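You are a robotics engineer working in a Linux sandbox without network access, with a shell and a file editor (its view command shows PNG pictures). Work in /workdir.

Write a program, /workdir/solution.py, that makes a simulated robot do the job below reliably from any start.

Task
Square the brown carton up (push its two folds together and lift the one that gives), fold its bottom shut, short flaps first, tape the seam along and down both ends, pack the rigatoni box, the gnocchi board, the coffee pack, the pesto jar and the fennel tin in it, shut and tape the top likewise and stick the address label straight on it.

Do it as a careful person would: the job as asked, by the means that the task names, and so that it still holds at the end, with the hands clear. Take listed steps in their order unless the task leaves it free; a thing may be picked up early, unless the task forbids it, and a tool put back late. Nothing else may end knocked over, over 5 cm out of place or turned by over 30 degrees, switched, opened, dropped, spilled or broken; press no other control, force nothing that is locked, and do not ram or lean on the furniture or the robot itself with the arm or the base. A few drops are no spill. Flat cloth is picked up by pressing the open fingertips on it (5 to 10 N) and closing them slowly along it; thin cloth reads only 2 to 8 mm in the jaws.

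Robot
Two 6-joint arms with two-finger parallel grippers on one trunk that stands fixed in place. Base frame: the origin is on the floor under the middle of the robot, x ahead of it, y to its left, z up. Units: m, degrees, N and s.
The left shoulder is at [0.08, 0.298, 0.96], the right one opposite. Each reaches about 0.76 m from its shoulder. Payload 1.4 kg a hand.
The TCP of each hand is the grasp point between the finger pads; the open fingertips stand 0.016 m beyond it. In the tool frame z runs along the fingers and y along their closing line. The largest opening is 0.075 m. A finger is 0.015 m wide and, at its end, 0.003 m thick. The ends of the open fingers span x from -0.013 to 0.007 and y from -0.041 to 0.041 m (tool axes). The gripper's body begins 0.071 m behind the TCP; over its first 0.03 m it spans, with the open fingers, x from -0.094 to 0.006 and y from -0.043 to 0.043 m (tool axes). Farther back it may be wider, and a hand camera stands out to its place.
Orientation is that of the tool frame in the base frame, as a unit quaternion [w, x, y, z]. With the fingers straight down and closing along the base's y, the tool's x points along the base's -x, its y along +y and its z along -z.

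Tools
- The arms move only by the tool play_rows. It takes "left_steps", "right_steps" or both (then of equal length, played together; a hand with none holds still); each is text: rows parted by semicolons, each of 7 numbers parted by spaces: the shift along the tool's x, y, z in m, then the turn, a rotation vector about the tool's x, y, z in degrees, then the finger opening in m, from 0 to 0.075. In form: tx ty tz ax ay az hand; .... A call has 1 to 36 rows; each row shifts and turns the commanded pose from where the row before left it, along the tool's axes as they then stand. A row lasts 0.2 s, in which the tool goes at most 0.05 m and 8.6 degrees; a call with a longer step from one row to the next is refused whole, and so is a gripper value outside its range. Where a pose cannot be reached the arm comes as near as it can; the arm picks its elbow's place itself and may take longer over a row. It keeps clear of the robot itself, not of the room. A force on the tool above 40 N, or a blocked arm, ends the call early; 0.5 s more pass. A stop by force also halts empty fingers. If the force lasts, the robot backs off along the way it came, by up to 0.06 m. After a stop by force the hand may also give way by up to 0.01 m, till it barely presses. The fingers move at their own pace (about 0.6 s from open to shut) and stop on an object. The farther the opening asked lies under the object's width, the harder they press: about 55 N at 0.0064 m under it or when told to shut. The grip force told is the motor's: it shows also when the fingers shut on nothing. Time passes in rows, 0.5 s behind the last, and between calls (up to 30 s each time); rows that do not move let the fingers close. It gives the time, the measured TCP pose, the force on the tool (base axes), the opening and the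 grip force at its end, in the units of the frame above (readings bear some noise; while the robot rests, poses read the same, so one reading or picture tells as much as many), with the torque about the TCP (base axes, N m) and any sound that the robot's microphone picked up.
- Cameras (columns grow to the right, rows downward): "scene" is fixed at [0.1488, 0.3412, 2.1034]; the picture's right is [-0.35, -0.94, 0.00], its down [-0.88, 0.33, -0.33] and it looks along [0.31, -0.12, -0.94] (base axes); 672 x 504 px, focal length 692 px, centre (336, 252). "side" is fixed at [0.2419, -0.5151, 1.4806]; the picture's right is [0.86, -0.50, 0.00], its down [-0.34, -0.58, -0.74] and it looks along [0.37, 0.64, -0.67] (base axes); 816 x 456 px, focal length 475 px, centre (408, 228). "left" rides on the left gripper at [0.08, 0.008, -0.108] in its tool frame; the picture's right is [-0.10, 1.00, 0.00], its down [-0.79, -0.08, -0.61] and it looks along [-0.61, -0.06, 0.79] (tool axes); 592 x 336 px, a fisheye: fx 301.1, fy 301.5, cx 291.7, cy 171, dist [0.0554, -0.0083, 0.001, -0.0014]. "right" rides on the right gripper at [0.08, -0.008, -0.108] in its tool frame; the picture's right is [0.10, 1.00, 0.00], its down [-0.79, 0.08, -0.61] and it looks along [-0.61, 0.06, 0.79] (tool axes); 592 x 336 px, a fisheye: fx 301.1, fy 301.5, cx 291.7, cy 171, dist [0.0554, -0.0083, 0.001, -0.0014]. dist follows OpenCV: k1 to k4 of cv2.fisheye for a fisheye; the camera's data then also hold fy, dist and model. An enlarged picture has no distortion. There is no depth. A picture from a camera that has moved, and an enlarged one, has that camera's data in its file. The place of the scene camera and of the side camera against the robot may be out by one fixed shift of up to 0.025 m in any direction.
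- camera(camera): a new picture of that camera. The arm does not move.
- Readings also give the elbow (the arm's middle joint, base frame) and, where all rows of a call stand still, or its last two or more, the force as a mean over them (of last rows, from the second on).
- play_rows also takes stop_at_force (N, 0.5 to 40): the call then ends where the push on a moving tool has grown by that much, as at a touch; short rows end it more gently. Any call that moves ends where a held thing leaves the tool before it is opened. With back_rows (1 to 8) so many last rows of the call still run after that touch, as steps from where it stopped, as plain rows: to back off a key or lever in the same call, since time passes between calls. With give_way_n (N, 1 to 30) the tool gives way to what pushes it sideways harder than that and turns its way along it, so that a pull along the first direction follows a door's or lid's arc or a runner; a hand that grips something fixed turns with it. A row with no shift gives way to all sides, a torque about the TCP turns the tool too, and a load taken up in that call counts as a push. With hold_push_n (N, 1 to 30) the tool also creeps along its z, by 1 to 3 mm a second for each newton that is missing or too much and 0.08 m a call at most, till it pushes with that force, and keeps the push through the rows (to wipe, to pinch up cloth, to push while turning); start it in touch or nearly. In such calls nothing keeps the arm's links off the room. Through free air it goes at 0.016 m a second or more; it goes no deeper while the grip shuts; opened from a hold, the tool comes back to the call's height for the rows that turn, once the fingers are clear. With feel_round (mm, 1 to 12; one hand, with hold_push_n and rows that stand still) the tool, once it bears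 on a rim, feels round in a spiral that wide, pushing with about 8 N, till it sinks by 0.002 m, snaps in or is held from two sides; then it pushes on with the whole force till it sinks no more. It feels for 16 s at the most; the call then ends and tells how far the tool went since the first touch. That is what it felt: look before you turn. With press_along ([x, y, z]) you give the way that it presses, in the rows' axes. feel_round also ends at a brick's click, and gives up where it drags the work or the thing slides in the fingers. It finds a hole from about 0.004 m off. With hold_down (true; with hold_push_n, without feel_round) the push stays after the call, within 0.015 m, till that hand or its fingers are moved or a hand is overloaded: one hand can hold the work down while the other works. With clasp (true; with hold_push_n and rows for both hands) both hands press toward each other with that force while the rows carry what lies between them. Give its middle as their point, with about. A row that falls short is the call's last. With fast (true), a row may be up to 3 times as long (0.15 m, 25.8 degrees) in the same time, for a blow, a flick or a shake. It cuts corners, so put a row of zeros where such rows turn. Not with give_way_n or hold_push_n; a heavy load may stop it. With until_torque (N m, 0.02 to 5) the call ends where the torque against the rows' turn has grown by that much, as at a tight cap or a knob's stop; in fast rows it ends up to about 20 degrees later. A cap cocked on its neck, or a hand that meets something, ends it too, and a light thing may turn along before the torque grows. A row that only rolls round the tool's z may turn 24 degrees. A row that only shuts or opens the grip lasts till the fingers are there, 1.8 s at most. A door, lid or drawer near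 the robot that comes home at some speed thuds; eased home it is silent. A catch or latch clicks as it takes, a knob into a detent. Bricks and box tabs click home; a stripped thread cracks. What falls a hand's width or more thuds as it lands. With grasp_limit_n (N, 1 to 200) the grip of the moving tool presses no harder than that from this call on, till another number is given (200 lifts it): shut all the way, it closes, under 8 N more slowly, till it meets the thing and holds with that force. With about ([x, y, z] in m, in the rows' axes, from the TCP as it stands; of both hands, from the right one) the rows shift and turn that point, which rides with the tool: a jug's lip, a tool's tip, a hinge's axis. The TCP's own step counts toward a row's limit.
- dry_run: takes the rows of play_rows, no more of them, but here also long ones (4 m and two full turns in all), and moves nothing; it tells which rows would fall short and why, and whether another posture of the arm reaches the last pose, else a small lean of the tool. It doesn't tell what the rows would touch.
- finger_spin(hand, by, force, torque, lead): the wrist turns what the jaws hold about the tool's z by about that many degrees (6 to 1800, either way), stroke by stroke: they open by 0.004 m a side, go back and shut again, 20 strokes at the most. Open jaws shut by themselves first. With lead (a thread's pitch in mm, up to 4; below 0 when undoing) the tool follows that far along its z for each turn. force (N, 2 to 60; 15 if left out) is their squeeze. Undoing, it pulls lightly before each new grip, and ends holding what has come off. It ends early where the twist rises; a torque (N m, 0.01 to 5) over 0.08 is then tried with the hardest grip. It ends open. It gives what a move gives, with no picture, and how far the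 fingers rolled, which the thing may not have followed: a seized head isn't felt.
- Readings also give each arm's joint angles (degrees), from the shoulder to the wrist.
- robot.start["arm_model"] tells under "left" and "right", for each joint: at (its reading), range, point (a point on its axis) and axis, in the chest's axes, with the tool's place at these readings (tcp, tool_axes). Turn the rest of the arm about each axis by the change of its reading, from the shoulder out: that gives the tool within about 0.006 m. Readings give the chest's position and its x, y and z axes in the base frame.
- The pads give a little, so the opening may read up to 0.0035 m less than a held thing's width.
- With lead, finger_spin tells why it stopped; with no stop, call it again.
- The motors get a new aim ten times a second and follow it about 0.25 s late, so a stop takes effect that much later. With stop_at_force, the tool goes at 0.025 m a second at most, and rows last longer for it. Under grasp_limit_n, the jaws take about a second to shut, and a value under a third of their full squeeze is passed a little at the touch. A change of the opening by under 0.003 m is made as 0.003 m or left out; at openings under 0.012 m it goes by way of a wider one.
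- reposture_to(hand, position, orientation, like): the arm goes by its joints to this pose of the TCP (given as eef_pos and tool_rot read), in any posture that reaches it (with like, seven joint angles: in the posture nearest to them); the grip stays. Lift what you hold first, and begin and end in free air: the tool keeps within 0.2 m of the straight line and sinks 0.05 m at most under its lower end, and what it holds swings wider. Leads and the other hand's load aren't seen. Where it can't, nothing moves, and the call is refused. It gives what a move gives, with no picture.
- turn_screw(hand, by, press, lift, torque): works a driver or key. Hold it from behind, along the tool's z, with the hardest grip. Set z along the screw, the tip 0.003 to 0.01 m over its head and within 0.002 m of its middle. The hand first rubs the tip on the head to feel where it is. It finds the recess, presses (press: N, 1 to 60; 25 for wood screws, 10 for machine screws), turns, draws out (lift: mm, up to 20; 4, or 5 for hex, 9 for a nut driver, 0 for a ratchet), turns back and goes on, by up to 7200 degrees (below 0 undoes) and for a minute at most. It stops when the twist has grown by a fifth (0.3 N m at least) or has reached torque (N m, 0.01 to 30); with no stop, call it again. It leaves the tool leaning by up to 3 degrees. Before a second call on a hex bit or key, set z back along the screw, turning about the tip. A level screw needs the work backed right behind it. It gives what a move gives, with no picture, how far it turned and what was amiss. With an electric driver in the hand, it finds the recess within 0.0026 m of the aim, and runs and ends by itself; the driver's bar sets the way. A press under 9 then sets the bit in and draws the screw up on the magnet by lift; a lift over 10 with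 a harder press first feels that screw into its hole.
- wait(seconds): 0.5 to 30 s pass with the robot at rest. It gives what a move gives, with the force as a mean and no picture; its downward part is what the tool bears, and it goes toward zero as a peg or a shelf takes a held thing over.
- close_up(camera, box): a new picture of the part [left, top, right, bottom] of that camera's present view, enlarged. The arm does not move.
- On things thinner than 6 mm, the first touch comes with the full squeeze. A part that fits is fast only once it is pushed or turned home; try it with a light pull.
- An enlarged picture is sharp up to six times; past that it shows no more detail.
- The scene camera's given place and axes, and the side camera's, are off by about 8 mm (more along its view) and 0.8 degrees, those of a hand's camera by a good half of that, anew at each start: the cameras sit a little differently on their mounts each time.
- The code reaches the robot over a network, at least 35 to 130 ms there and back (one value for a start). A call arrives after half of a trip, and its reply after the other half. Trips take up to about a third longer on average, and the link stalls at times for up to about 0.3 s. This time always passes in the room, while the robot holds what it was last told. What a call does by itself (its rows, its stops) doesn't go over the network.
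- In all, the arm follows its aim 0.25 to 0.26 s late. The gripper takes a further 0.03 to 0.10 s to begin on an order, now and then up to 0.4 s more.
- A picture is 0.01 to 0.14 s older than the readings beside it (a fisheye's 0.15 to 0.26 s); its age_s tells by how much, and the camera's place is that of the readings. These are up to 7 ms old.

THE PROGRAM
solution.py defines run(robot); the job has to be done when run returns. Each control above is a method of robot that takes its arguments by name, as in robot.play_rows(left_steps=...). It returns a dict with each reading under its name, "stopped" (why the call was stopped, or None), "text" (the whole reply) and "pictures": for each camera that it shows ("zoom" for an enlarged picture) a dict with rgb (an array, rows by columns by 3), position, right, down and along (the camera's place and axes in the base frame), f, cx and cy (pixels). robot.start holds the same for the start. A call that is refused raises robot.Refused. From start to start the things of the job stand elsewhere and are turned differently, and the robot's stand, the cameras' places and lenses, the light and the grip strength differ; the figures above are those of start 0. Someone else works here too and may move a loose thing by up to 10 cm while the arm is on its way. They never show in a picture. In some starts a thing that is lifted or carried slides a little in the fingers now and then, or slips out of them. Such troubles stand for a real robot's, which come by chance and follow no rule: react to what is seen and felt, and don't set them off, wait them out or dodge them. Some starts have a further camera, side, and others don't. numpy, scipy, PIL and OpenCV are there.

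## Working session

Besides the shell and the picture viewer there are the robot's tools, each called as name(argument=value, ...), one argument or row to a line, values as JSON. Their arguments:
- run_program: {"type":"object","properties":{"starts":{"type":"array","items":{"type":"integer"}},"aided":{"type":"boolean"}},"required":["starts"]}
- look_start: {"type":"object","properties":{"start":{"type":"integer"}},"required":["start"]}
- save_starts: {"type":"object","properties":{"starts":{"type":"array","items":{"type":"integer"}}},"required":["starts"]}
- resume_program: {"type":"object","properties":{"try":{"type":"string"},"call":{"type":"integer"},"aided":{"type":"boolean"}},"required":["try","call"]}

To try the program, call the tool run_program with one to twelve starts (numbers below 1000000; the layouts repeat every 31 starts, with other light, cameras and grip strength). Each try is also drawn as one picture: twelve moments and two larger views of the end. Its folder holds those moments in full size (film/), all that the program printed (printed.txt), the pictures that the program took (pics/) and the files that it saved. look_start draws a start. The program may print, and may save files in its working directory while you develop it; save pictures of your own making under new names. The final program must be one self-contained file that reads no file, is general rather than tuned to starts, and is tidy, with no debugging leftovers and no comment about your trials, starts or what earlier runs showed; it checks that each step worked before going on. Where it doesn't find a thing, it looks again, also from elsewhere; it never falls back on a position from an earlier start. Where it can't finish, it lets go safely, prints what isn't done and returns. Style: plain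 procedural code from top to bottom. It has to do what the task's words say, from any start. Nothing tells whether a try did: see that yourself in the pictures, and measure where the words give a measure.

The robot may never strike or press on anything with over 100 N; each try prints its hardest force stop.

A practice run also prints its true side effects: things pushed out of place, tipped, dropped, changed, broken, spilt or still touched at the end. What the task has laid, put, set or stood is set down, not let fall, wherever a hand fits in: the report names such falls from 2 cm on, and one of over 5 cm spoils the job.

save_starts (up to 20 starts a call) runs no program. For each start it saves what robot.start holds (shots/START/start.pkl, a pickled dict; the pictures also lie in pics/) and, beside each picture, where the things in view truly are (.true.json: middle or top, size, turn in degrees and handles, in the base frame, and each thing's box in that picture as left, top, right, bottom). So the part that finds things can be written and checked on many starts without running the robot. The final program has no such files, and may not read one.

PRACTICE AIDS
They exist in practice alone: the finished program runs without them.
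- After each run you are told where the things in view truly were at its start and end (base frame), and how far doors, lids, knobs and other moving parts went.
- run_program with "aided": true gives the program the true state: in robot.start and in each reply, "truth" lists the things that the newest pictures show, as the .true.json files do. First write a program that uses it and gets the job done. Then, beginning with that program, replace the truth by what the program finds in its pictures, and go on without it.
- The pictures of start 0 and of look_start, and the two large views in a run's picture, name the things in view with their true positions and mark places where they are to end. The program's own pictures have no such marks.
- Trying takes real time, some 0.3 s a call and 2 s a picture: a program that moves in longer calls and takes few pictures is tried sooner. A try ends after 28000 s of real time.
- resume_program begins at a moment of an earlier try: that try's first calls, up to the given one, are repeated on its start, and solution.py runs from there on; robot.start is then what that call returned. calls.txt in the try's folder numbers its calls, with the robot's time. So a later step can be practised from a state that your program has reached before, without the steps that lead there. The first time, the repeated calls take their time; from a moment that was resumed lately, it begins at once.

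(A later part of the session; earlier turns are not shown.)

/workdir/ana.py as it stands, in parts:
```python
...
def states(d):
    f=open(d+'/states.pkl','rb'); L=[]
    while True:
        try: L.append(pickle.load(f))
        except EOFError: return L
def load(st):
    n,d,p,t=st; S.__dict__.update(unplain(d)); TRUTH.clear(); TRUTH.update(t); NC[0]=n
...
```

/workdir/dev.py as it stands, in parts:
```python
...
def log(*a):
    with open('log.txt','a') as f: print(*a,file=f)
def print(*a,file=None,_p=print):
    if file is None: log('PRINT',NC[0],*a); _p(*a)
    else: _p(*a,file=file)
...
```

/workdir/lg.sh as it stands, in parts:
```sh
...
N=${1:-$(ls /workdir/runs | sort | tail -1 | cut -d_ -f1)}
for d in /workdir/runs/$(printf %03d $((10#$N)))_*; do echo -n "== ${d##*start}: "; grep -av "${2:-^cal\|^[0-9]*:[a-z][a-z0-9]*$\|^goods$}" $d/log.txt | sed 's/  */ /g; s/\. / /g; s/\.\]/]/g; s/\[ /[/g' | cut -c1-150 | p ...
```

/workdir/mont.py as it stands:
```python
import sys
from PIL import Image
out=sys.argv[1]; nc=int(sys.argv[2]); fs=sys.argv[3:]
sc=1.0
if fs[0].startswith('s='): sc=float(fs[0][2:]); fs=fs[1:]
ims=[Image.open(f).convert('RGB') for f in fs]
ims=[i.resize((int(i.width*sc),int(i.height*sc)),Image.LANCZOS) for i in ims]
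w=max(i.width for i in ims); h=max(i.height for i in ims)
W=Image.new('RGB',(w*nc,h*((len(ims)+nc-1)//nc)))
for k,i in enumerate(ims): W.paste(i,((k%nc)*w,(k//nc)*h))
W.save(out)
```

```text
truly, at the start (base frame, m): rigatoni box middle [0.504, -0.177, 0.761], turned -166.0 degrees; brown carton inside top [0.212, -0.184, 0.828], turned -133.0 degrees; gnocchi board middle [0.622, -0.067, 0.748], turned -2.0 degrees; coffee pack middle [0.327, -0.455, 0.76], turned -22.0 degrees; pesto jar middle [0.398, -0.084, 0.766], turned -112.0 degrees; fennel tin middle [0.283, 0.02, 0.76], turned -90.0 degrees; address label middle [0.253, -0.574, 0.815], turned -153.0 degrees; brown carton back top flap middle [0.205, -0.409, 0.752], turned to 0.0 degrees (shut 90.0, open 0.0); brown carton left bottom flap middle [0.202, -0.127, 0.749], turned to 0.0 degrees (shut 90.0, open 0.0); label feeder middle [0.265, -0.597, 0.777], turned -153.0 degrees; brown carton front top flap middle [0.321, -0.285, 0.742], turned to 0.0 degrees (shut 90.0, open 0.0); brown carton right top flap middle [0.178, -0.433, 0.745], turned to -0.0 degrees (shut 90.0, open 0.0); brown carton left top flap middle [0.342, -0.256, 0.749], turned to 0.0 degrees (shut 90.0, open 0.0); brown carton front bottom flap middle [0.176, -0.15, 0.742], turned to 0.0 degrees (shut 90.0, open 0.0); leaflet middle [0.58, -0.465, 0.873], turned -132.0 degrees; brown carton left wall middle [0.272, -0.192, 0.749], turned to 2.0 degrees (shut 90.0, open 0.0)
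truly, at the end (base frame, m): rigatoni box middle [0.504, -0.177, 0.761], turned -166.0 degrees; brown carton inside top [0.212, -0.184, 0.828], turned -133.0 degrees; gnocchi board middle [0.622, -0.067, 0.748], turned -2.0 degrees; coffee pack middle [0.327, -0.455, 0.76], turned -22.0 degrees; pesto jar middle [0.398, -0.084, 0.766], turned -112.0 degrees; fennel tin middle [0.283, 0.02, 0.76], turned -90.0 degrees; address label middle [0.253, -0.574, 0.815], turned -153.0 degrees; brown carton back wall middle [0.133, -0.342, 0.752], turned to 178.0 degrees (shut 90.0, open 0.0); brown carton back bottom flap middle [0.06, -0.275, 0.752], turned to 0.0 degrees (shut 90.0, open 0.0); brown carton right wall middle [0.109, -0.368, 0.745], turned to 2.0 degrees (shut 90.0, open 0.0); brown carton back top flap middle [0.205, -0.409, 0.752], turned to 0.0 degrees (shut 90.0, open 0.0); brown carton left wall middle [0.272, -0.192, 0.749], turned to 2.0 degrees (shut 90.0, open 0.0); brown carton front bottom flap middle [0.176, -0.15, 0.742], turned to 0.0 degrees (shut 90.0, open 0.0); brown carton right top flap middle [0.178, -0.433, 0.745], turned to -0.0 degrees (shut 90.0, open 0.0); brown carton left bottom flap middle [0.202, -0.127, 0.749], turned to 0.0 degrees (shut 90.0, open 0.0); brown carton front top flap middle [0.321, -0.285, 0.742], turned to 0.0 degrees (shut 90.0, open 0.0)
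truly, parts that move: brown carton back top flap turns from 90 (shut) to 0 (open) degrees: 0 at the start, 0 to 0 on the way, 0 at the end; brown carton left bottom flap turns from 90 (shut) to 0 (open) degrees: 0 at the start, 0 to 0 on the way, 0 at the end; brown carton front top flap turns from 90 (shut) to 0 (open) degrees: 0 at the start, 0 to 0 on the way, 0 at the end; brown carton right top flap turns from 90 (shut) to 0 (open) degrees: -0 at the start, -0 to -0 on the way, -0 at the end; brown carton left top flap turns from 90 (shut) to 0 (open) degrees: 0 at the start, 0 to 0 on the way, 0 at the end; brown carton front bottom flap turns from 90 (shut) to 0 (open) degrees: 0 at the start, 0 to 0 on the way, 0 at the end; brown carton left wall turns from 90 (shut) to 0 (open) degrees: 2 at the start, 2 to 2 on the way, 2 at the end; brown carton back wall turns from 90 (shut) to 0 (open) degrees: 178 at the start, 178 to 178 on the way, 178 at the end
Not done (the flat carton was not found): squaring the carton up, standing it bottom up, folding the bottom, taping the bottom, turning it over, packing, folding the top, taping the top, sticking the label on.

start 17: the program ran to its end; ended at 884 s after 456 calls; force stops 0; side effects: none; picture: runs/061_start17/film.png
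truly, at the start (base frame, m): brown carton middle [0.46, -0.095, 0.742], turned -90.0 degrees; rigatoni box middle [0.351, 0.26, 0.761], turned -20.0 degrees; brown carton inside top [0.41, -0.095, 0.828], turned -90.0 degrees; gnocchi board middle [0.546, 0.354, 0.748], turned -142.0 degrees; coffee pack middle [0.661, -0.048, 0.76], turned 80.0 degrees; pesto jar middle [0.436, 0.153, 0.766], turned 81.0 degrees; fennel tin middle [0.653, 0.181, 0.76], turned 77.0 degrees; address label middle [0.685, -0.35, 0.815], turned -90.0 degrees; brown carton left bottom flap middle [0.365, -0.06, 0.749], turned to 0.0 degrees (shut 90.0, open 0.0); brown carton front bottom flap middle [0.361, -0.095, 0.742], turned to 0.0 degrees (shut 90.0, open 0.0); brown carton back bottom flap middle [0.361, -0.265, 0.752], turned to 0.0 degrees (shut 90.0, open 0.0); brown carton left wall middle [0.46, -0.06, 0.749], turned to 2.0 degrees (shut 90.0, open 0.0); brown carton back wall middle [0.46, -0.265, 0.752], turned to 178.0 degrees (shut 90.0, open 0.0); brown carton left top flap middle [0.555, -0.06, 0.749], turned to 0.0 degrees (shut 90.0, open 0.0); brown carton front top flap middle [0.559, -0.095, 0.742], turned to 0.0 degrees (shut 90.0, open 0.0); brown carton back top flap middle [0.559, -0.265, 0.752], turned to 0.0 degrees (shut 90.0, open 0.0)
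truly, at the end (base frame, m): brown carton middle [0.498, -0.169, 0.797], turned -78.0 degrees; rigatoni box middle [0.468, -0.202, 0.768], turned -82.0 degrees; brown carton inside top [0.413, -0.187, 0.748], turned -78.0 degrees; gnocchi board middle [0.397, -0.217, 0.755], turned 101.0 degrees; coffee pack middle [0.44, 0.023, 0.76], turned 159.0 degrees; pesto jar middle [0.448, -0.107, 0.774], turned 136.0 degrees; fennel tin middle [0.378, -0.118, 0.767], turned 158.0 degrees; address label middle [0.685, -0.35, 0.815], turned -90.0 degrees; brown carton back top flap middle [0.329, -0.204, 0.896], turned to 1.2 degrees (shut 90.0, open 0.0); brown carton back wall middle [0.328, -0.205, 0.797], turned to 90.2 degrees (shut 90.0, open 0.0); brown carton right top flap middle [0.438, -0.307, 0.892], turned to -0.6 degrees (shut 90.0, open 0.0); brown carton left top flap middle [0.389, -0.069, 0.892], turned to 1.3 degrees (shut 90.0, open 0.0); brown carton right wall middle [0.437, -0.306, 0.797], turned to 89.8 degrees (shut 90.0, open 0.0); brown carton back bottom flap middle [0.37, -0.196, 0.742], turned to 90.1 degrees (shut 90.0, open 0.0); brown carton front top flap middle [0.497, -0.17, 0.896], turned to 1.4 degrees (shut 90.0, open 0.0); brown carton right bottom flap middle [0.429, -0.264, 0.746], turned to 89.9 degrees (shut 90.0, open 0.0)
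truly, parts that move: brown carton left bottom flap turns from 90 (shut) to 0 (open) degrees: 0 at the start, 0 to 117.1 on the way, 89.8 at the end; brown carton front bottom flap turns from 90 (shut) to 0 (open) degrees: 0 at the start, 0 to 90.3 on the way, 90.1 at the end; brown carton back bottom flap turns from 90 (shut) to 0 (open) degrees: 0 at the start, 0 to 90.3 on the way, 90.1 at the end; brown carton left wall turns from 90 (shut) to 0 (open) degrees: 2 at the start, 2 to 135 on the way, 89.8 at the end; brown carton back wall turns from 90 (shut) to 0 (open) degrees: 178 at the start, 45 to 178 on the way, 90.2 at the end; brown carton left top flap turns from 90 (shut) to 0 (open) degrees: 0 at the start, 0 to 1.6 on the way, 1.3 at the end; brown carton front top flap turns from 90 (shut) to 0 (open) degrees: 0 at the start, 0 to 1.4 on the way, 1.4 at the end; brown carton back top flap turns from 90 (shut) to 0 (open) degrees: 0 at the start, -3.3 to 1.2 on the way, 1.2 at the end
Not sure: the tape holds, but it is not seen all along the seam and down both ends.
Stopped: the fennel tin is not where it was seen
Stopped: stopped in row 10 (left hand): the arm was blocked; the commanded pose is now the measured one
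Not done (stopped in row 3 (left hand): the arm was blocked (forearm on something outside); the commanded pose is now the measured one): packing, folding the top, taping the top, sticking the label on.
Stopped: stopped in row 3 (left hand): the arm was blocked; the commanded pose is now the measured one
```

```bash
cd /workdir; for s in 2 6 8 13; do echo -n "== $s: "; grep -av '^[0-9]*:[a-z][a-z0-9]*$' runs/061_start$s/log.txt | sed 's/  */ /g; s/\. / /g; s/\.\]/]/g; s/\[ /[/g' | cut -c1-130 | grep -v PRINT | paste -sd'|' | cut -c1-1100; done; for s in 1 4 10 11 12 15 17; do echo -n "$s: "; grep -a 'marks\|^edge\|^up\|^sunk\|^back\|^handle' runs/061_start$s/log.txt | sed 's/  */ /g; s/\. / /g; s/\.\]/]/g; s/\[ /[/g; s/\(\.[0-9]\)[0-9]*/\1/g' | paste -sd'|' | cut -c1-520; done
```

```text
== 2: cal [-5.522 -5.411 0 ] 0.8 [array([-0.3, 0.1, 0.1, 2.9, -1.5, 3 ]), array([0.7, 0.6, 0 , -0.3, 2 , -1.9])]|gun 1.32 1.57|<s0 50 63s>|!! 52 stopped in row 6 (right hand): the force on the tool passed its limit at 42 N (the readings are from after the|53:STOP rw=2|L64 47,-14/14 s0.85 a2|!! 66 stopped in row 6 (right hand): the force on the tool passed its limit at 41 N (the readings are from after the|67:STOP rw=2|L78 47,-14/14 s0.84 a3|!! 80 stopped in row 6 (right hand): the force on the tool passed its limit at 41 N (the readings are from after the|81:STOP rw=2|L92 47,-14/14 g1 s0.84 a2|!! 94 stopped in row 6 (right hand): the force on the tool passed its limit at 42 N (the readings are from after the|95:STOP rw=2|L106 47,-14/14 g1 s0.81 a2|square_up need|EASED right 78 break_creases [0.52 -0.36 0.86] [-13 77 14 101 68 -29] 17deg 0mm|EASED right 79 move [0.53 -0.36 0.84] [-14 79 14 99 66 -27] 14deg 0mm|EASED right 99 back_off [0.52 -0.35 0.96] [-14 66 14 106 61 -25] 22deg 0mm|EASED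 right 100 tried [0.52 -0.35 0.96] [-14 66 14 107 63 -27] 23deg 0mm|END 112 173.1
== 6: cal [-8.84 -0.237 0 ] 0.6 [array([-0 , 0.1, 0.5, 2.3, 0.7, 1.3]), array([-0.1, -0.7, 0.9, 0.6, -0.5, 1 ])]|gun 1.48 1.14|<s0 50 64s>|L61 43,-19/-23 g2 s0.82 a22 rw=20|L73 45,-14/-23 s0.71|<s1 73 127s>|L84 44,-9/1 s0.89|L96 43,-8/-0 g1 s0.89 off [-42 11] a82 rw=81|L108 43,-8/-2 g1 s0.87 off [-47 11] a82 rw=81|L120 42,-8/-3 g1 s0.84 off [-51 17] a83 rw=82|stand_on_flaps|EASED left 56 break_creases [0.52 0.01 0.9 ] [27 73 14 90 72 2] 15deg 0mm|EASED left 69 tried [0.56 0.13 0.89] [10 76 14 98 59 -15] 21deg 0mm|EASED left 65 swing_walls [0.57 0.13 0.89] [10 76 14 96 58 -17] 20deg 0mm|END 126 217.5
== 8: cal [-9.711 -5.372 0 ] -0.7 [array([0.7, 0.7, -0.2, -0.3, 0.2, 0.5]), array([-0.5, 0.2, -0.4, 3.2, -0.3, -2.3])]|gun 1.47 1.15|<s0 50 67s>|L61 40,-18/-1 s0.75 a22 rw=22|L73 40,-10/-1 s0.79|<s1 73 128s>|L85 39,-8/4 g1 s0.78 off [-81 -47] a80 rw=78|L96 44,-7/2 s0.81 a83 rw=82|L108 43,-6/-1 g1 s0.65 off [-47 -14] rw=84|L120 43,-5/-2 g1 s0.65 off [-50 -12] a83 rw=82|stand_on_flaps|END 126 223.3
== 13: cal [-3.333 3.566 0 ] -0.2 [array([0.1, 0.3, -0.4, 0.4, 1.3, -1.7]), array([-0.6, -0.1, 1 , -0 , -2 , 2 ])]|gun 1.37 1.53|<s0 50 61s>|L61 49,-10/12 s0.73 a22 rw=23|L73 49,-9/11 s0.75|<s1 73 120s>|stand_on_flaps stand_up locate locate|EASED right 56 break_creases [0.53 -0.33 0.94] [-9 67 14 104 67 -25] 20deg 0mm|EASED right 57 tried [0.53 -0.33 0.95] [-10 67 14 105 65 -23] 21deg 0mm|EASED right 68 swing_walls [0.51 -0.27 0.98] [-5 62 14 104 60 -22] 19deg 0mm|END 94 199.3
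1: handle 1.3 [3 3] 0.0 25.0|edge 19|up 12 90|sunk -8|back [19 14] 2.0|marks [1 1 1] [20 19 19 19] [1 1 1 1]|handle 1.3 [1 1] 0.0 23.0|edge 15|up -3 86|sunk 5|back [-5 16] 5.0|marks [1 2 2] [17 16 16 17] [28 26 26 25]|handle 1.4 [8 5] 1.0 18.0|edge 18|up 3 48|sunk 1|back [-1 13] 4.0|marks [1 1 1] [14 13 12 12] [37 36 36 35]|handle 1.4 [2 -1] -1.0 18.0|edge 18|up 3 55|sunk 0|back [1 11] 4.0|marks [1 1 12] [14 13 13 12] [37 36 35 35]
4: handle 1.3 [-2 2] 0.0 23.0|edge 19|up 12 87|sunk -5|back [-1 15] 4.0|marks [1 1 1] [18 17 17 17] [23 22 21 21]|handle 1.3 [1 1] 0.0 20.0|edge 18|up 12 87|sunk -7|back [9 15] 3.0|marks [0 1 2] [19 18 18 18] [22 22 20 21]
10: handle 1.2 [-1 3] 3.0 26.0|edge 15|up 12 36|sunk -9|back [34 -1] 21.0|marks [2 2 8] [20 19 18 19] [38 37 36 35]|handle 1.4 [1 2] 1.0 8.0|edge 7|up -3 87|sunk 4|back [-5 7] 7.0|marks [2 2 8] [20 19 18 19] [37 36 34 35]|handle 1.3 [5 -1] 0.0 18.0|edge 15|up 0 28|sunk 1|back [-1 11] 8.0|marks [1 8 18] [51 57 34 10] [47 46 43 42]
11: handle 1.2 [-3 2] -1.0 27.0|edge 15|up 3 88|sunk -0|back [-0 25] 11.0|marks [2 2 2] [11 11 11 11] [39 40 41 42]|handle 1.3 [8 -2] 0.0 18.0|edge 14|up 15 85|sunk -9|back [12 25] 9.0|marks [1 2 2] [12 11 11 10] [42 44 43 43]
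12: handle 1.4 [-1 -10] -1.0 14.0|edge 18|up 0 90|sunk 1|back [-6 13] 5.0|marks [1 2 2] [20 19 18 18] [19 19 18 18]|handle 1.5 [-1 -10] -1.0 9.0|edge 14|up 0 92|sunk 1|back [-10 7] 3.0|marks [2 2 2] [19 19 17 19] [20 19 18 18]
15: handle 1.3 [-4 -7] 0.0 12.0|edge 18|up -3 86|sunk 6|back [-9 3] 2.0|marks [1 2 2] [34 33 34 34] [36 35 34 35]|handle 1.3 [-3 -7] 0.0 9.0|edge 15|up -6 86|sunk 6|back [-11 4] 2.0|marks [1 2 2] [36 35 34 35] [36 35 35 35]
17: handle 1.3 [1 -8] -1.0 12.0|edge 13|up -6 76|sunk 8|back [-0 6] 1.0|marks [2 2 2] [20 21 20 20] [33 32 32 32]|handle 1.3 [1 -5] 0.0 11.0|edge 14|up -9 87|sunk 11|back [-10 9] 4.0|marks [1 2 2] [20 20 20 20] [34 33 32 32]
```

```bash
cd /workdir; export OMP_NUM_THREADS=1 OPENBLAS_NUM_THREADS=1; cat tp.py | cut -c1-260; grep -an 'edge\|^up\|sunk' runs/061_start15/log.txt | head -3;  grep -a ':half' runs/061_start15/log.txt runs/061_start10/log.txt; python3 tp.py 061 2>&1 | cut -c1-330 | head -14
```

```text
import sys,re,glob,numpy as np
for d in sorted(sum([glob.glob('runs/%s_*'%n) for n in sys.argv[1:]],[])):
    try: T=open(d+'/trace.txt').read()
    except: continue
    calls=re.split(r'\n(?=\d+ )',T); out=[];on=False
    for c in calls:
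        m=re.search(r' r cmd \[(.*?)\] err \[(.*?)\] rot \[(.*?)\] ff \[(.*?)\] F \[(.*?)\] w (0\.02[0-4]\d)',c)
        if not m: continue
        p,e,r,ff,F=[np.array(m.group(i).split(),float) for i in range(1,6)]
        h=re.search(r'heard: ([a-z, ]*)',c); h=h.group(1).replace(', ','+') if h else ''
        if not on and np.hypot(ff[0],ff[1])>6.5 and ff[0]<0 and abs(ff[2])<.5: on=True; out.append('\n%s %s:'%(d[5:],c.split()[0])); z0=p[2]+0.058; n=0; u=ff/np.linalg.norm(ff); p0=p
        if on:
            out.append('(%.0f,%.0f)%s'%(((p-p0)*1000+e)@u,(p[2]-z0)*1000+e[2],h)); n+=1
            if ((p-p0)*1000+e)@u>100 or n>16: on=False
    print(*out,end='')
print()
17:edge 18
18:up -3 86
20:sunk 6
runs/061_start15/log.txt:164:half
runs/061_start15/log.txt:245:half
runs/061_start10/log.txt:178:half
runs/061_start10/log.txt:266:half
runs/061_start10/log.txt:602:half

061_start1 163: (11,-54) (15,-47) (16,-27) (19,-7) (17,-1) (17,2) (17,6) (17,9) (17,13) (18,15) (18,20) (110,42) 
061_start1 250: (11,-55) (14,-48)rip (14,-28)rip (15,-7)rip (13,-3) (22,10) (101,27)snap 
061_start1 701: (13,-55)rip (16,-48)snap+rip (17,-28)rip (18,-9)rip (15,-3) (15,-1) (14,2) (14,4) (66,23) (102,19)snap+rip 
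061_start1 785: (13,-54)rip (16,-48)snap+rip (17,-28)rip (17,-9)rip (15,-3) (15,-1) (15,2) (15,5) (72,24)rip (106,19)snap
061_start10 161: (10,-56) (13,-45) (15,-26)rip (16,-7)rip (13,-2) (13,1)rip (14,4) (13,6) (14,9) (13,12) (14,15) (51,31)rip (97,27)snap+rip (92,26) (87,27)rip (92,18)rip (153,18)rip 
061_start10 254: (4,-54) (5,-48)rip (6,-26)rip (7,-6)rip (6,-1) (13,11)rip (95,26) (120,16)snap 
061_start10 589: (10,-55)rip (14,-47)snap+rip (15,-26)rip (15,-5)rip (13,-2) (13,1) (13,7) (43,20)rip (79,19) (64,17)snap+rip (66,16) (107,18)rip
061_start11 174: (11,-54) (15,-48) (17,-25)rip (16,-7)rip (14,-2) (14,1) (14,4) (19,13)rip (104,33) 
061_start11 258: (10,-56) (13,-49) (14,-28)rip (14,-8)rip (11,-3) (12,-1)rip (12,2) (12,5) (12,9) (12,12) (13,15) (20,26)rip (99,42)snap (133,27)rip
061_start12 163: (13,-54) (16,-47)rip (18,-27)rip (19,-6)rip (16,-2) (16,2) (22,11)rip (108,29) 
061_start12 246: (10,-53) (12,-48)rip (12,-27)rip (13,-10)rip (12,-0) (12,3) (24,16)rip (106,31)snap
061_start15 152: (13,-53)rip (17,-46) (18,-26)rip (17,-9)rip (14,-3) (26,10)rip (104,26) 
061_start15 234: (11,-55)rip (13,-47) (15,-28)rip (15,-7)rip (14,1)rip (101,23)
```

```bash
cd /workdir; python3 tp.py 060 2>&1 | cut -c1-260 | head -14; n=$(grep -a ':half' runs/061_start15/log.txt | head -1 | cut -d: -f1); awk -v a=152 -v b=163 '/^[0-9]+ /{n=$1} n>=a&&n<=b' runs/061_start15/trace.txt | grep -a '^    r\|!!' | sed 's/  */ /g; s/\. / /g; s/\.\]/]/g; s/\[ /[/g; s/w 0.*q/q/' | cut -c1-150
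```

```text
060_start0 163: (6,-58) (7,-49) (8,-28)rip (9,-8)rip (6,1)rip (6,6) (6,12) (14,23)rip (53,31) (61,28) (56,23)rip (61,24) (100,14)rip (156,15)rip
060_start14 152: (8,-55)rip (10,-50) (11,-28)rip (13,-7)rip (14,7)rip (53,14) (66,16) (62,12)rip (66,11) (100,14)rip (163,14)rip
060_start22 153: (7,-55)rip (8,-50) (8,-25)rip (10,-10)rip (27,9)rip (58,13) (62,16) (54,9)rip (59,7)rip (106,15)rip 
060_start22 470: (7,-57)rip (8,-49) (9,-29)rip (8,-10)rip (50,6)rip (63,14) (53,5)rip (59,3)rip (99,14)rip (158,14)rip
060_start28 177: (4,-55) (5,-50) (6,-24)rip (4,-10)rip (3,2) (3,9) (13,20)rip (51,27) (58,22) (53,18)rip (58,19) (97,14)rip (155,14)rip 
060_start28 488: (6,-59)rip (7,-50)snap+rip (8,-28)rip (9,-11)rip (8,5)rip (41,14) (61,14) (56,12)rip (59,11) (97,14)rip (158,14)rip
060_start3 152: (5,-55) (5,-50) (6,-26) (7,-8)rip (4,3) (3,9) (4,15) (48,28) (60,27) (56,23)snap+rip (59,24) (100,14)rip (157,14)rip
060_start5 153: (7,-55) (8,-48)rip (8,-26)rip (8,-10) (6,3) (15,14)rip (54,20) (60,18) (56,16)rip (60,16) (104,15)rip
060_start7 164: (6,-56)rip (7,-49) (7,-25)rip (7,-10)rip (43,9)rip (58,15) (48,8)rip (57,6)rip (104,14)rip
060_start9 154: (5,-55) (6,-49)rip (5,-26)rip (5,-9)rip (11,9)rip (45,15) (59,17) (52,14)rip (58,14) (100,15)rip
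 r cmd [0.524 -0.205 0.875] err [-8 11 5] rot [2 1 1] ff [-8 7 0] F [10 -6 -3] q [-8.2, 22.9, 0.0, 80.7, 19.8, 31.5, -17.3]
 !! None ['heard: rip']
 r cmd [0.514 -0.196 0.884] err [-0 5 3] rot [2 0 1] ff [-9 6 -1] F [13 -7 -3] q [-7.5, 20.3, 0.0, 82.8, 18.8, 32.6, -17.2]
 r cmd [0.511 -0.194 0.905] err [1 3 2] rot [1 -0 1] ff [-10 5 -1] F [2 -4 -9] q [-7.2, 19.8, 0.0, 78.5, 23.4, 33.4, -17.4]
 !! None ['heard: rip']
 r cmd [0.511 -0.193 0.923] err [2 2 1] rot [1 -0 0] ff [-10 5 -1] F [-0 -4 -8] q [-7.1, 20.1, 0.0, 74.1, 27.5, 33.7, -17.4]
 !! None ['heard: rip']
 r cmd [0.511 -0.193 0.928] err [6 2 2] rot [1 -1 0] ff [-7 6 0] F [-0 -4 -9] q [-7.0, 20.3, 0.0, 72.6, 28.1, 33.7, -17.4]
 r cmd [0.511 -0.193 0.931] err [1 14 12] rot [3 -1 1] ff [-7 6 0] F [5 -5 -1] q [-7.0, 20.2, 0.0, 71.5, 27.8, 31.9, -15.1]
 !! None ['heard: rip']
 r cmd [0.511 -0.193 0.934] err [-71 50 25] rot [10 13 3] ff [-7 6 0] F [-6 2 -8] q [-6.4, 20.5, 0.0, 70.9, 36.3, 27.6, -8.3]
 r cmd [0.442 -0.135 0.951] err [-23 5 -4] rot [1 5 0] ff [-2 1 -5] F [5 -1 1] q [1.3, 3.9, 0.0, 88.8, 27.6, 40.5, -9.6]
 !! None ['heard: snap']
 r cmd [0.436 -0.129 0.951] err [-4 -5 -5] rot [-1 1 -0] ff [2 2 -8] F [-1 1 -2] q [2.2, 2.8, 0.0, 89.7, 25.9, 42.7, -11.4]
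 !! None ['heard: rip']
 r cmd [0.419 -0.115 0.946] err [10 -7 -1] rot [-1 -1 -0] ff [2 2 -8] F [5 -1 4] q [4.9, -1.2, 0.0, 94.9, 21.3, 45.2, -10.2]
 !! None ['heard: rip']
 r cmd [0.432 -0.126 0.951] err [-2 1 0] rot [0 0 0] ff [1 3 -8] F [-1 1 -2] q [3.2, 1.0, 0.0, 92.8, 22.4, 42.8, -10.0]
 r cmd [0.398 -0.097 0.951] err [4 -1 0] rot [-0 -0 0] ff [1 3 -8] F [5 -1 5] q [8.8, -5.6, 0.0, 99.8, 19.3, 48.0, -6.7]
 !! None ['heard: rip']
```

```bash
cd /workdir; f(){ awk -v a=$2 -v b=$3 '/^[0-9]+ /{n=$1} n>=a&&n<=b' runs/$1/trace.txt | grep -a '^    [rl]\|!!' | sed 's/  */ /g; s/\. / /g; s/\.\]/]/g; s/\[ /[/g; s/ q .*//' | cut -c1-150; }; f 061_start1 161 166; echo; f 061_start1 248 252; grep -a '^L1[0-9][0-9]\|^L2[0-4][0-9]\|^cal' runs/061_start1/log.txt | cut -c1-170; ls runs/061_start1/*.png | head -20 | xargs -n1 basename | paste -sd' '
```

```text
 r cmd [0.551 -0.213 0.981] err [-6 3 0] rot [1 1 -0] ff [0 0 0] F [12 -2 2] w 0.0218
 r cmd [0.551 -0.213 0.875] err [-4 3 3] rot [0 1 0] ff [0 0 0] F [1 -0 -0] w 0.0218
 l cmd [0.366 -0.063 0.94 ] err [0 3 -3] rot [0 -0 0] ff [4 -3 -20] F [-4 4 22] w 0.0451
 r cmd [0.535 -0.2 0.875] err [-6 11 4] rot [2 2 0] ff [-9 7 0] F [1 -5 -7] w 0.0218
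 r cmd [0.526 -0.193 0.884] err [1 7 2] rot [1 0 0] ff [-10 5 0] F [14 -8 -3] w 0.0220
 r cmd [0.523 -0.191 0.905] err [2 5 1] rot [1 -0 0] ff [-10 5 1] F [6 -6 -7] w 0.0220
 r cmd [0.522 -0.19 0.923] err [2 7 3] rot [1 -0 0] ff [-10 5 1] F [1 -6 -7] w 0.0220

 r cmd [0.551 -0.213 0.981] err [-2 4 -3] rot [0 1 0] ff [0 0 0] F [4 -1 -2] w 0.0218
 r cmd [0.551 -0.213 0.875] err [-5 4 2] rot [0 1 0] ff [0 0 0] F [0 -0 -1] w 0.0218
 l cmd [0.365 -0.064 0.94 ] err [-12 11 -7] rot [2 3 -0] ff [4 -3 -20] F [-12 10 31] w 0.0454
 r cmd [0.535 -0.2 0.875] err [-5 11 3] rot [2 1 1] ff [-9 7 0] F [4 -6 -6] w 0.0218
 r cmd [0.527 -0.193 0.884] err [1 7 1] rot [1 0 0] ff [-10 5 1] F [12 -8 -4] w 0.0220
 !! None ['heard: rip']
 r cmd [0.524 -0.191 0.905] err [4 5 0] rot [1 -0 0] ff [-10 5 1] F [8 -8 -8] w 0.0220
 !! None ['heard: rip']
cal [10.77  -0.114  0.   ] 0.3 [array([ 0.5,  0.9, -1.5, -1.6,  1.5, -2.3]), array([ 0.3,  0.4, -0.3, -1.4,  0.2, -3.7])]
L136 44,-12/-2 s0.72 [54. 58.]
L147 43,-12/51 s0.73 [58. 54.]
L208 43,-12/51 s0.80
L219 46,-11/0 s0.84
L234 43,-12/51 s0.83
end_l.png end_r.png end_s.png film.png p077_hang.png p179_half.png p192_down.png p261_half.png p274_down.png p309_hang.png p321_hang.png p330_STOP.png p560_STOP.png p714_half.png p727_down.png p798_half.png p811_down.png p854_pinch.png p857_taken.png p859_label0.png
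```

```bash
cd /workdir; python3 mont.py v/m.png 4 s=0.45 runs/061_start6/p*hang.png runs/061_start13/p*hang.png runs/061_start8/p*hang.png runs/061_start1/p077_hang.png runs/061_start1/p309_hang.png runs/061_start1/p321_hang.png runs/061_start12/p*hang.png runs/061_start2/p053_STOP.png; for s in 1 4 10 11 12 15 17; do echo -n "$s: "; sed -n '/<s1/,/<s2/p;/<s4/,/<s5/p' runs/061_start$s/log.txt | grep -a '^L\|^<s' | sed 's/  */ /g; s/\. / /g; s/\.\]/]/g; s/\[ /[/g; s/ [0-9]*s>/>/' | paste -sd'|' | cut -c1-330; done
```

```text
1: <s1 73>|L85 47,-11/20 s0.59 off [41 11] a79 rw=78|<s2 85>|<s4 305>|L317 46,-10/2 s0.66|L329 43,-16/2 s0.72|<s5 329>
4: <s1 73>|L84 44,-7/1 s0.71|L96 41,-4/0 s0.63|<s2 96>|<s4 311>|L323 44,-7/1 s0.60|L335 43,-17/-0 s0.73 btf=6|<s5 335>
10: <s1 81>|L93 41,-4/1 s0.76|<s2 93>|<s4 311>|L323 44,-7/-1 s0.80|L335 43,-17/0 s0.66|<s5 335>
11: <s1 73>|L85 39,-9/9 s0.54 off [-30 -48] a97 ERR [-1 -54 0] rw=62|<s2 85>|<s4 319>|L331 44,-7/-0 s0.65|L343 42,-13/0 s0.62|<s5 343>
12: <s1 73>|L85 43,-6/21 s0.49 off [12 -23] a81 ERR [1 -21 0] rw=65|<s2 85>|<s4 303>|L315 43,-7/-0 s0.72|L327 42,-17/-0 s0.70 off [-15 2] btf=7|<s5 327>
15: <s1 73>|L85 41,-4/2 s0.82|<s2 85>|<s4 289>|L301 44,-7/0 s0.88|L313 42,-17/-0 s0.66 off [-14 -1] btf=7|<s5 313>
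17: <s1 73>|L85 38,-3/-6 s0.62 off [-41 6] a97 ERR [1 4 0] rw=99|<s2 85>|<s4 297>|L309 41,-7/-3 s0.62 off [-27 5] ERR [4 2 0]|L321 43,-17/1 s0.77|<s5 321>Traceback (most recent call last):
  File "/workdir/mont.py", line 6, in <module>
    ims=[Image.open(f).convert('RGB') for f in fs]
         ~~~~~~~~~~^^^
    fp = builtins.open(filename, "rb")
FileNotFoundError: [Errno 2] No such file or directory: 'runs/061_start2/p053_STOP.png'
```

View /workdir/v/m.png

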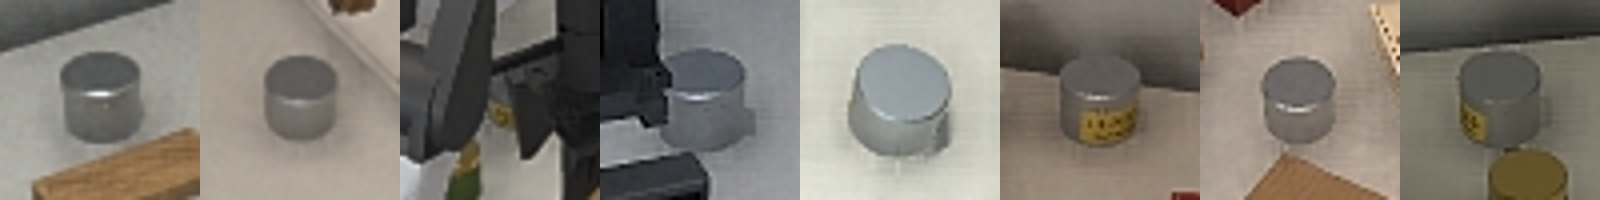

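```bash
cd /workdir; python3 mont.py v/m.png 4 s=0.45 runs/061_start6/p*hang.png runs/061_start13/p*hang.png runs/061_start8/p*hang.png runs/061_start1/p077_hang.png runs/061_start11/p077_hang.png runs/061_start12/p077_hang.png runs/061_start17/p077_hang.png runs/061_start2/p05*STOP.png;  for s in 0 3 5 7 9 14 22 28; do echo -n "$s: "; sed -n '/<s1/,/<s2/p' runs/060_start$s/log.txt | grep -a '^L' | sed 's/  */ /g; s/\. / /g; s/\.\]/]/g; s/\[ /[/g; s/ [0-9]*s>/>/' | paste -sd'|' | cut -c1-200; done
```

```text
0: L85 39,-4/10 s0.59 off [-35 -2] a83 rw=83
3: L85 41,-4/1 s0.64
5: L85 41,-4/-1 s0.87
7: L84 42,-5/1 s0.81|L96 42,-4/2 s0.69
9: L85 41,-4/1 s0.75
14: L85 45,-4/-0 s0.74
22: L85 42,-4/-0 s0.85
28: L97 43,-5/1 s0.84|L109 41,-4/1 s0.87
```

View /workdir/v/m.png

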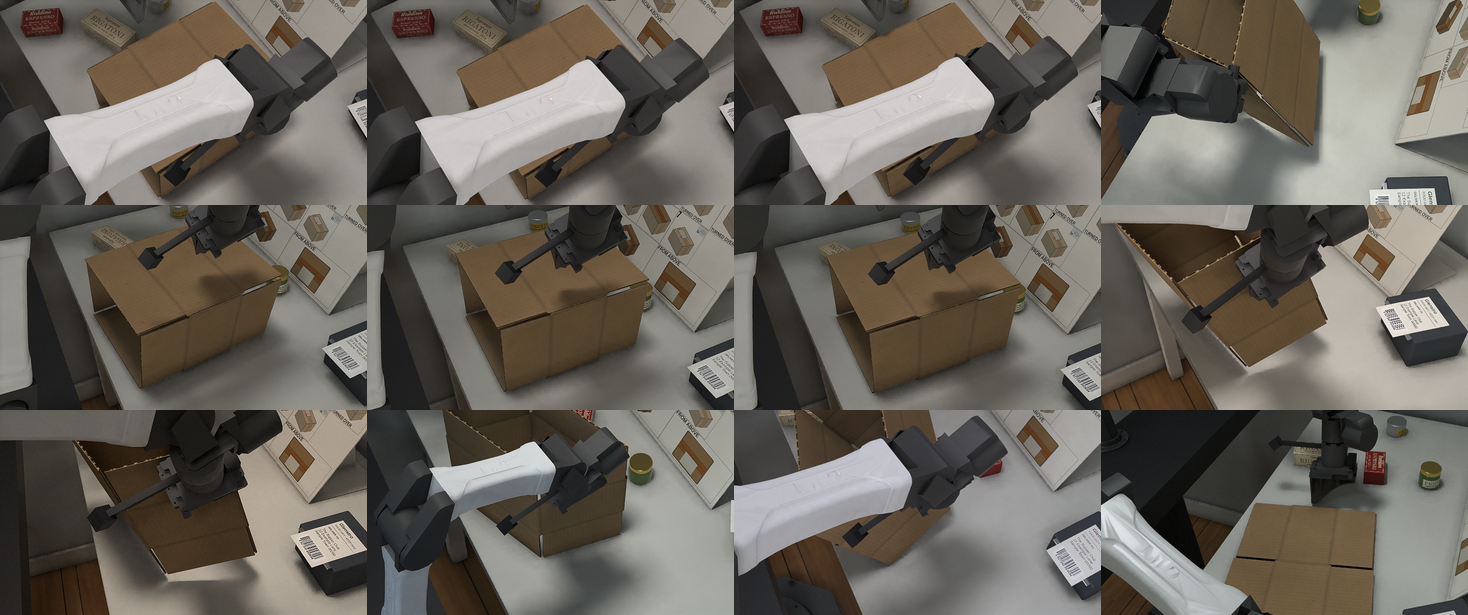

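```bash
cd /workdir; f(){ echo $1; awk -v a=$2 -v b=$3 '/^[0-9]+ /{n=$1} n>=a&&n<=b' runs/$1/trace.txt | grep -a '^    [rl]\|!!' | sed 's/  */ /g; s/\. / /g; s/\.\]/]/g; s/\[ /[/g; s/ w .*//; s/ rot [^f]*/ /; s/ ff [^F]*/ /' | cut -c1-100 | paste - - ; }; f 061_start6 87 90; f 061_start8 76 79; f 061_start13 76 79;  f 061_start12 76 79; f 061_start15 76 79; f 060_start0 76 79; f 060_start5 76 79; f 060_start14 76 79; grep -a '^L73' runs/06[01]_*/log.txt | sed 's/runs.//; s/.log.txt:L73//; s/_start/:/' | paste -sd'|'
```

```text
061_start6
 l cmd [0.392 0.036 0.828] err [0 -1 1] F [-0 7 1]	 r cmd [0.397 -0.211 0.828] err [-1 1 2] F [-1 -6 -2]
 l cmd [0.42 0.034 0.962] err [-4 -15 9] F [5 -2 1]	 r cmd [0.42 -0.214 0.962] err [-5 17 8] F [5 -0 1]
 l cmd [0.42 0.034 0.927] err [-4 -15 11] F [0 1 2]	 r cmd [0.42 -0.214 0.927] err [-4 17 11] F [-0 0 2]
061_start8
 l cmd [0.358 0.021 0.828] err [1 -1 3] F [-0 7 -2]	 r cmd [0.355 -0.227 0.828] err [-0 0 -1] F [-1 -9 -2]
 l cmd [0.42 0.084 0.962] err [-5 -16 9] F [5 -1 1]	 r cmd [0.42 -0.164 0.962] err [-3 16 8] F [4 -0 0]
 l cmd [0.42 0.084 0.927] err [-4 -16 12] F [0 0 2]	 r cmd [0.42 -0.164 0.927] err [-4 16 10] F [-0 -0 2]
061_start13
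 l cmd [0.421 0.022 0.828] err [-1 -2 1] F [-0 7 1]	 r cmd [0.47 -0.221 0.828] err [-0 1 -1] F [-1 -5 0]
 l cmd [0.42 0.084 0.962] err [-4 -14 10] F [3 2 5]	 r cmd [0.42 -0.164 0.962] err [-5 11 5] F [6 -4 2]
 l cmd [0.42 0.084 0.927] err [-1 -13 10] F [-0 2 1]	 r cmd [0.42 -0.164 0.927] err [-4 11 7] F [-0 -2 1]
061_start12
 l cmd [0.365 0.02 0.828] err [-1 -1 -1] F [-2 8 0]	 r cmd [0.392 -0.226 0.828] err [-1 2 1] F [4 -8 -2]
 l cmd [0.42 0.084 0.962] err [-4 -14 7] F [5 1 2]	 r cmd [0.42 -0.164 0.962] err [-4 15 8] F [4 -1 2]
 l cmd [0.42 0.084 0.927] err [-4 -13 9] F [-1 1 3]	 r cmd [0.42 -0.164 0.927] err [-5 15 10] F [-0 -1 3]
061_start15
 l cmd [0.422 -0.029 0.828] err [-2 -2 1] F [-2 8 -0]	 r cmd [0.384 -0.274 0.828] err [-1 2 -0] F [-2 -6 2]
 l cmd [0.42 0.084 0.962] err [-6 -1 0] F [5 6 1]	 r cmd [0.42 -0.164 0.962] err [-1 2 1] F [5 -7 0]
 l cmd [0.42 0.084 0.927] err [-2 -1 6] F [1 7 9]	 r cmd [0.42 -0.164 0.927] err [1 2 3] F [-0 -6 3]
060_start0
 l cmd [0.476 0.073 0.828] err [0 -3 3] F [-0 6 -1]	 r cmd [0.475 -0.175 0.828] err [-0 0 -2] F [1 -7 -1]
 l cmd [0.42 0.084 0.946] err [-2 -1 2] F [-7 7 -3]	 r cmd [0.42 -0.164 0.946] err [2 -0 -1] F [-5 -6 -2]
 l cmd [0.42 0.084 0.912] err [-6 -1 5] F [0 6 4]	 r cmd [0.42 -0.164 0.912] err [-4 0 3] F [-1 -6 4]
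060_start5
 l cmd [0.364 -0.013 0.828] err [1 -1 1] F [-3 10 4]	 r cmd [0.401 -0.258 0.828] err [-1 -0 0] F [3 -9 -2]
 l cmd [0.42 0.084 0.946] err [-3 -1 0] F [-6 7 -2]	 r cmd [0.42 -0.164 0.946] err [1 1 1] F [-6 -7 -2]
 l cmd [0.42 0.084 0.912] err [-3 0 1] F [1 5 1]	 r cmd [0.42 -0.164 0.912] err [-1 1 4] F [-0 -6 2]
060_start14
 l cmd [0.437 0.073 0.828] err [-0 -1 0] F [-1 7 -0]	 r cmd [0.462 -0.173 0.828] err [-0 0 0] F [1 -6 0]
 l cmd [0.46 0.084 0.946] err [-2 -0 -1] F [-7 7 -2]	 r cmd [0.46 -0.164 0.946] err [1 0 0] F [-7 -6 -3]
 l cmd [0.46 0.084 0.912] err [-3 -0 1] F [3 5 2]	 r cmd [0.46 -0.164 0.912] err [-2 0 2] F [3 -6 0]
060:0 51,-5/-0 s0.70|060:14 48,-5/6 s0.70|060:22 44,-5/20 s0.91|060:3 47,-9/-11 s0.69|060:5 41,-13/8 s0.87|060:7 40,-13/-13 s0.61|060:9 40,-5/-2 s0.81|061:1 52,-17/2 s0.79|061:11 46,-4/-1 s0.78|061:12 42,-10/6 s0.86|061:13 49,-9/11 s0.75|061:15 45,-16/-9 s0.89|061:17 45,-13/-0 s0.79|061:4 37,-4/-6 s0.60|061:6 45,-14/-23 s0.71|061:8 40,-10/-1 s0.79
```

```bash
cd /workdir; cat > l2.sh <<'EOF'
#!/bin/bash
# l2.sh run_start from to [width]
sed -n "/$2/,/$3/p" /workdir/runs/${1/_/_start}/log.txt | grep -av '^[0-9]*:[a-z][a-z0-9]*$\|^PRINT.*stopped in\|^EASED' | sed 's/  */ /g; s/\. / /g; s/\.\]/]/g; s/\[ /[/g; s/ [0-9]*s>/>/; s/; the commanded.*//; s/(the readings.*//; s/stopped in //; s/ hand)/)/; s/the force on the tool passed its limit at/F/; s/Stopped: //; s/is not where it was seen/moved/; s/\(\.[0-9][0-9]\)[0-9]*/\1/g' | cut -c1-110 | paste -sd'|' | cut -c1-${4:-1500}
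EOF
chmod +x l2.sh; for s in 1 11 12 17; do echo -n "$s: "; ./l2.sh 061_$s '<s2' '<s3'; done;  for s in 4 15; do echo -n "$s: "; ./l2.sh 061_$s '<s5' 'END'; done
```

```text
1: <s2 85>|L96 43,-12/0 s0.68|L136 44,-12/-2 s0.72 [54 58]|<s3 136>
11: <s2 85>|L96 42,-4/6 s0.82 a73 rw=74|L107 42,-4/0 s0.87|L147 43,-4/-2 s0.75 [53 53]|<s3 147>
12: <s2 85>|L96 42,-4/2 s0.74|L136 42,-4/-0 s0.66 [53 54]|<s3 136>
17: <s2 85>|L96 42,-4/1 s0.81|L136 43,-4/-2 s0.71 [53 56] ERR [2 4 0]|<s3 136>
4: <s5 335>|l fen 0.7/-34/17|PRINT 341 the fennel tin moved|fen 1.42 e[-1 3] 5 0.05|l fen 1.1/1/-0|r fen 1.7/-0/-4|in [4 -1 -2]|l rig 1.6/2/-2|r rig 1.3/8/3|in [1 1 -1]|l gno 1.6/0/2|r gno 1.4/6/3|in [2 -1 -1]|l pes 1.5/-3/-2|r pes 1.6/0/-6|in [2 -1 -2]|l cof 1.3/-3/4|!! 465 row 3 (left): the held thing left the tool|466:STOP btf=5 fbf=90 lbf=90|l cof 1.4/1/1|L496 35,-17/32 s0.63 off [-83 -1] btf=5|L507 43,-17/1 s0.74 btf=5|r cof 1.2/-2/3|in [4 2 -0]|L524 43,-17/1 s0.77|<s6 524>|L535 42,-6/1 s0.67|PRINT 551 the short flaps do not go down|L560 42,-2/2 g2 s0.66 off [-5 40] [5 0]|PRINT 576 the short flaps do not go down|L585 41,2/3 g2 s0.61 off [-7 40] [8 -0]|PRINT 601 the short flaps do not go down|L610 40,6/5 g2 s0.68 off [-8 40] [8 -0]|PRINT 610 Not done (the flaps do not stay folded): folding the top, taping the top, sticking the label on.|fold_flaps|END 616 1090.6
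15: <s5 313>|r pes 1.3/0/3|in [1 -2 -2]|l rig 1.1/-5/1|r rig 1.3/-1/2|in [1 0 0]|l fen 1.3/-6/3|miss fennel tin|fen 1.08 e[2 8] -23 0.05 0.04|r fen 0.9/32/-2|PRINT 375 the fennel tin moved|miss fennel tin|fen 1.06 e[6 2] -35 0.05 0.04|l fen 1.0/13/1|miss fennel tin|fen 1.07 e[2 6] -58 0.05 0.04|r fen 0.9/32/-2|in [1 0 0]|l cof 1.6/-4/0|miss coffee pack|r cof 1.4/-2/3|in [1 1 -1]|l gno 1.5/-1/-1|r gno 1.4/0/3|in [1 -0 0]|L470 41,-17/2 s0.66 btf=5|<s6 470>|L481 42,-6/-0 s0.64 btf=5|PRINT 497 the short flaps do not go down|L506 42,-2/0 g1 s0.49 off [-3 38] [4 27] btf=5|L538 42,12/31 g2 s0.48 off [4 146] [4 2] ERR [3 13 2] btf=18|PRINT 554 the short flaps do not go down|!! 560 row 13 (left): F 40 N |561:STOP btf=18 ftf=-3 lbf=90 rbf=90 rw=88|L572 39,17/30 g2 s0.45 off [-31 48] [5 -1] ERR [0 17 2] btf=18|PRINT 572 Not done (the flaps do not stay folded): folding the top, taping the top, sticking the label on.|fold_flaps|END 578 1071.5
```

```bash
cd /workdir; cat > t2.sh <<'EOF'
#!/bin/bash
# t2.sh run_start from to : compact trace
awk -v a=$2 -v b=$3 '/^[0-9]+ /{n=$1; if(n>=a&&n<=b) printf "\n%d",n; next} n>=a&&n<=b{printf " %s",$0}' /workdir/runs/${1/_/_start}/trace.txt | sed 's/  */ /g; s/\. / /g; s/\.\]/]/g; s/\[ /[/g; s/ \]/]/g; s/ w [^q]*q \[[^]]*\]//g; s/ rot \[[^]]*\]//g; s/ cmd//g; s/ err/ e/g; s/\b0\././g; s/-0\b/0/g; s/!! None//' | grep -v '^[0-9]*$' | cut -c1-${4:-200}
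EOF
chmod +x t2.sh; ./t2.sh 061_4 536 550 | awk 'NR<=5||NR%3==0'; echo; ./t2.sh 061_10 $(( $(grep -a '<s6' runs/061_start10/log.txt | cut -d' ' -f2) + 12 )) $(( $(grep -a '<s6' runs/061_start10/log.txt | cut -d' ' -f2) + 19 ))
```

```text
536 l [.417 .118 .911] e [-1 2 -1] ff [0 0 0] F [-6 2 0] r [.425 -.239 .911] e [3 0 1] ff [0 0 0] F [-5 1 -2]
537 l [.418 .063 .911] e [0 3 1] ff [0 -3 0] F [-4 7 2] r [.423 -.183 .911] e [1 0 0] ff [0 3 0] F [6 -8 4]
538 l [.418 .051 .909] e [-1 14 2] ff [0 -4 -1] F [-4 17 12] r [.423 -.171 .909] e [1 -12 2] ff [0 4 -1] F [4 -14 13]
539 l [.418 .05 .909] e [-2 14 2] ff [0 -9 -3] F [-2 20 14] r [.423 -.17 .909] e [1 -11 2] ff [0 9 -3] F [5 -20 14]
540 l [.418 .048 .908] e [-3 14 3] ff [0 -13 -5] F [0 23 16] r [.423 -.169 .908] e [1 -11 2] ff [0 13 -5] F [3 -24 15]
541 l [.418 .047 .908] e [-3 15 3] ff [0 -13 -5] F [0 25 18] r [.423 -.167 .908] e [1 -12 3] ff [0 13 -5] F [4 -27 19]
544 l [.418 .046 .908] e [-3 15 3] ff [0 -13 -5] F [2 24 18] r [.423 -.167 .908] e [1 -13 2] ff [0 13 -5] F [3 -25 20]
547 l [.418 .046 .908] e [-3 15 3] ff [0 -13 -5] F [2 24 18] r [.423 -.167 .908] e [1 -13 2] ff [0 13 -5] F [3 -25 19]
550 l [.418 .047 .908] e [-3 15 3] ff [0 -13 -5] F [-1 24 16] r [.423 -.167 .908] e [1 -13 2] ff [0 13 -5] F [2 -24 18]

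524 l [.419 .118 .911] e [5 4 -4] ff [0 0 0] F [-6 1 -1] r [.419 -.239 .911] e [0 -1 1] ff [0 0 0] F [-6 0 -1]
525 l [.419 .063 .911] e [5 -4 -2] ff [0 -3 0] F [-5 4 -2] r [.419 -.184 .911] e [-1 4 1] ff [0 3 0] F [1 -3 0]
526 l [.419 .045 .907] e [5 5 -4] ff [0 -3 -1] F [1 6 2] r [.419 -.166 .907] e [-2 -3 0] ff [0 3 -1] F [-4 -5 0]
527 l [.419 .035 .902] e [1 9 -5] ff [0 -3 -2] F [-1 7 4] r [.419 -.156 .902] e [-2 -3 0] ff [0 3 -2] F [3 -4 5]
528 l [.419 .027 .894] e [0 6 -3] ff [0 -4 -4] F [-3 6 4] r [.419 -.148 .894] e [-2 -1 1] ff [0 4 -4] F [0 -5 5]
529 l [.419 .02 .883] e [0 3 -3] ff [0 -3 -5] F [-2 4 6] r [.419 -.141 .883] e [-2 2 2] ff [0 3 -5] F [4 -2 5]
530 l [.419 .015 .87] e [1 0 -3] ff [0 -2 -6] F [-7 5 5] r [.419 -.136 .87] e [-2 4 3] ff [0 2 -6] F [1 0 7]
531 l [.419 .011 .856] e [1 2 -5] ff [0 0 -6] F [-7 3 4] r [.419 -.132 .856] e [-1 3 2] ff [0 0 -6] F [0 0 6]
```

```bash
cd /workdir; F=""; for s in 4 12 15 10; do F="$F $(ls runs/061_start$s/p*hang.png | tail -2 | head -1)"; done; for s in 4 12 15 10; do F="$F $(ls runs/061_start$s/p*hang.png | tail -1)"; done; echo $F | sed 's/runs.061_//g'; python3 mont.py v/m.png 4 s=0.45 $F; python3 - <<'EOF'
import pickle
for s in (4,12,15,10):
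    f=open('/workdir/runs/061_start%d/states.pkl'%s,'rb'); o=[]; last=None
    while True:
        try: n,d,p,t=pickle.load(f)
        except EOFError: break
        x=t.get('brown carton back top flap')
        if x and (x['call'],x['now'])!=last and 270<x['call']<345: o.append('%d:%.0f'%(x['call'],x['now'])); last=(x['call'],x['now'])
    print(s,*o)
EOF
```

```text
start4/p315_hang.png start12/p307_hang.png start15/p293_hang.png start10/p315_hang.png start4/p327_hang.png start12/p319_hang.png start15/p305_hang.png start10/p327_hang.png
4 271:2 272:2 273:2 274:2 275:2 276:2 277:4 278:8 279:11 281:17 282:18 283:18 284:7 285:7 325:6 326:6 327:6 329:6 330:6 331:6 332:6 336:6 339:6 340:6 343:6 344:6
12 271:18 273:18 274:18 275:18 276:8 277:8 279:8 280:8 282:8 317:7 318:7 319:7 321:7 322:7 323:7 324:7 331:7
15 303:7 304:7 305:7 307:7 308:7 309:7 310:7 314:7 317:7 318:7 320:7 321:7 322:7 323:7 324:7 325:7 328:7 329:7 332:7 333:7 335:7 336:7 337:7 338:7 339:7 340:7 341:7 342:7
10 271:2 272:1 273:1 274:1 275:1 276:1 277:1 278:1 280:2 281:2 282:2 283:2 325:1 326:1 327:1 329:1 330:1 331:1 332:1 336:1 339:1 340:1 342:1 343:1 344:1
```

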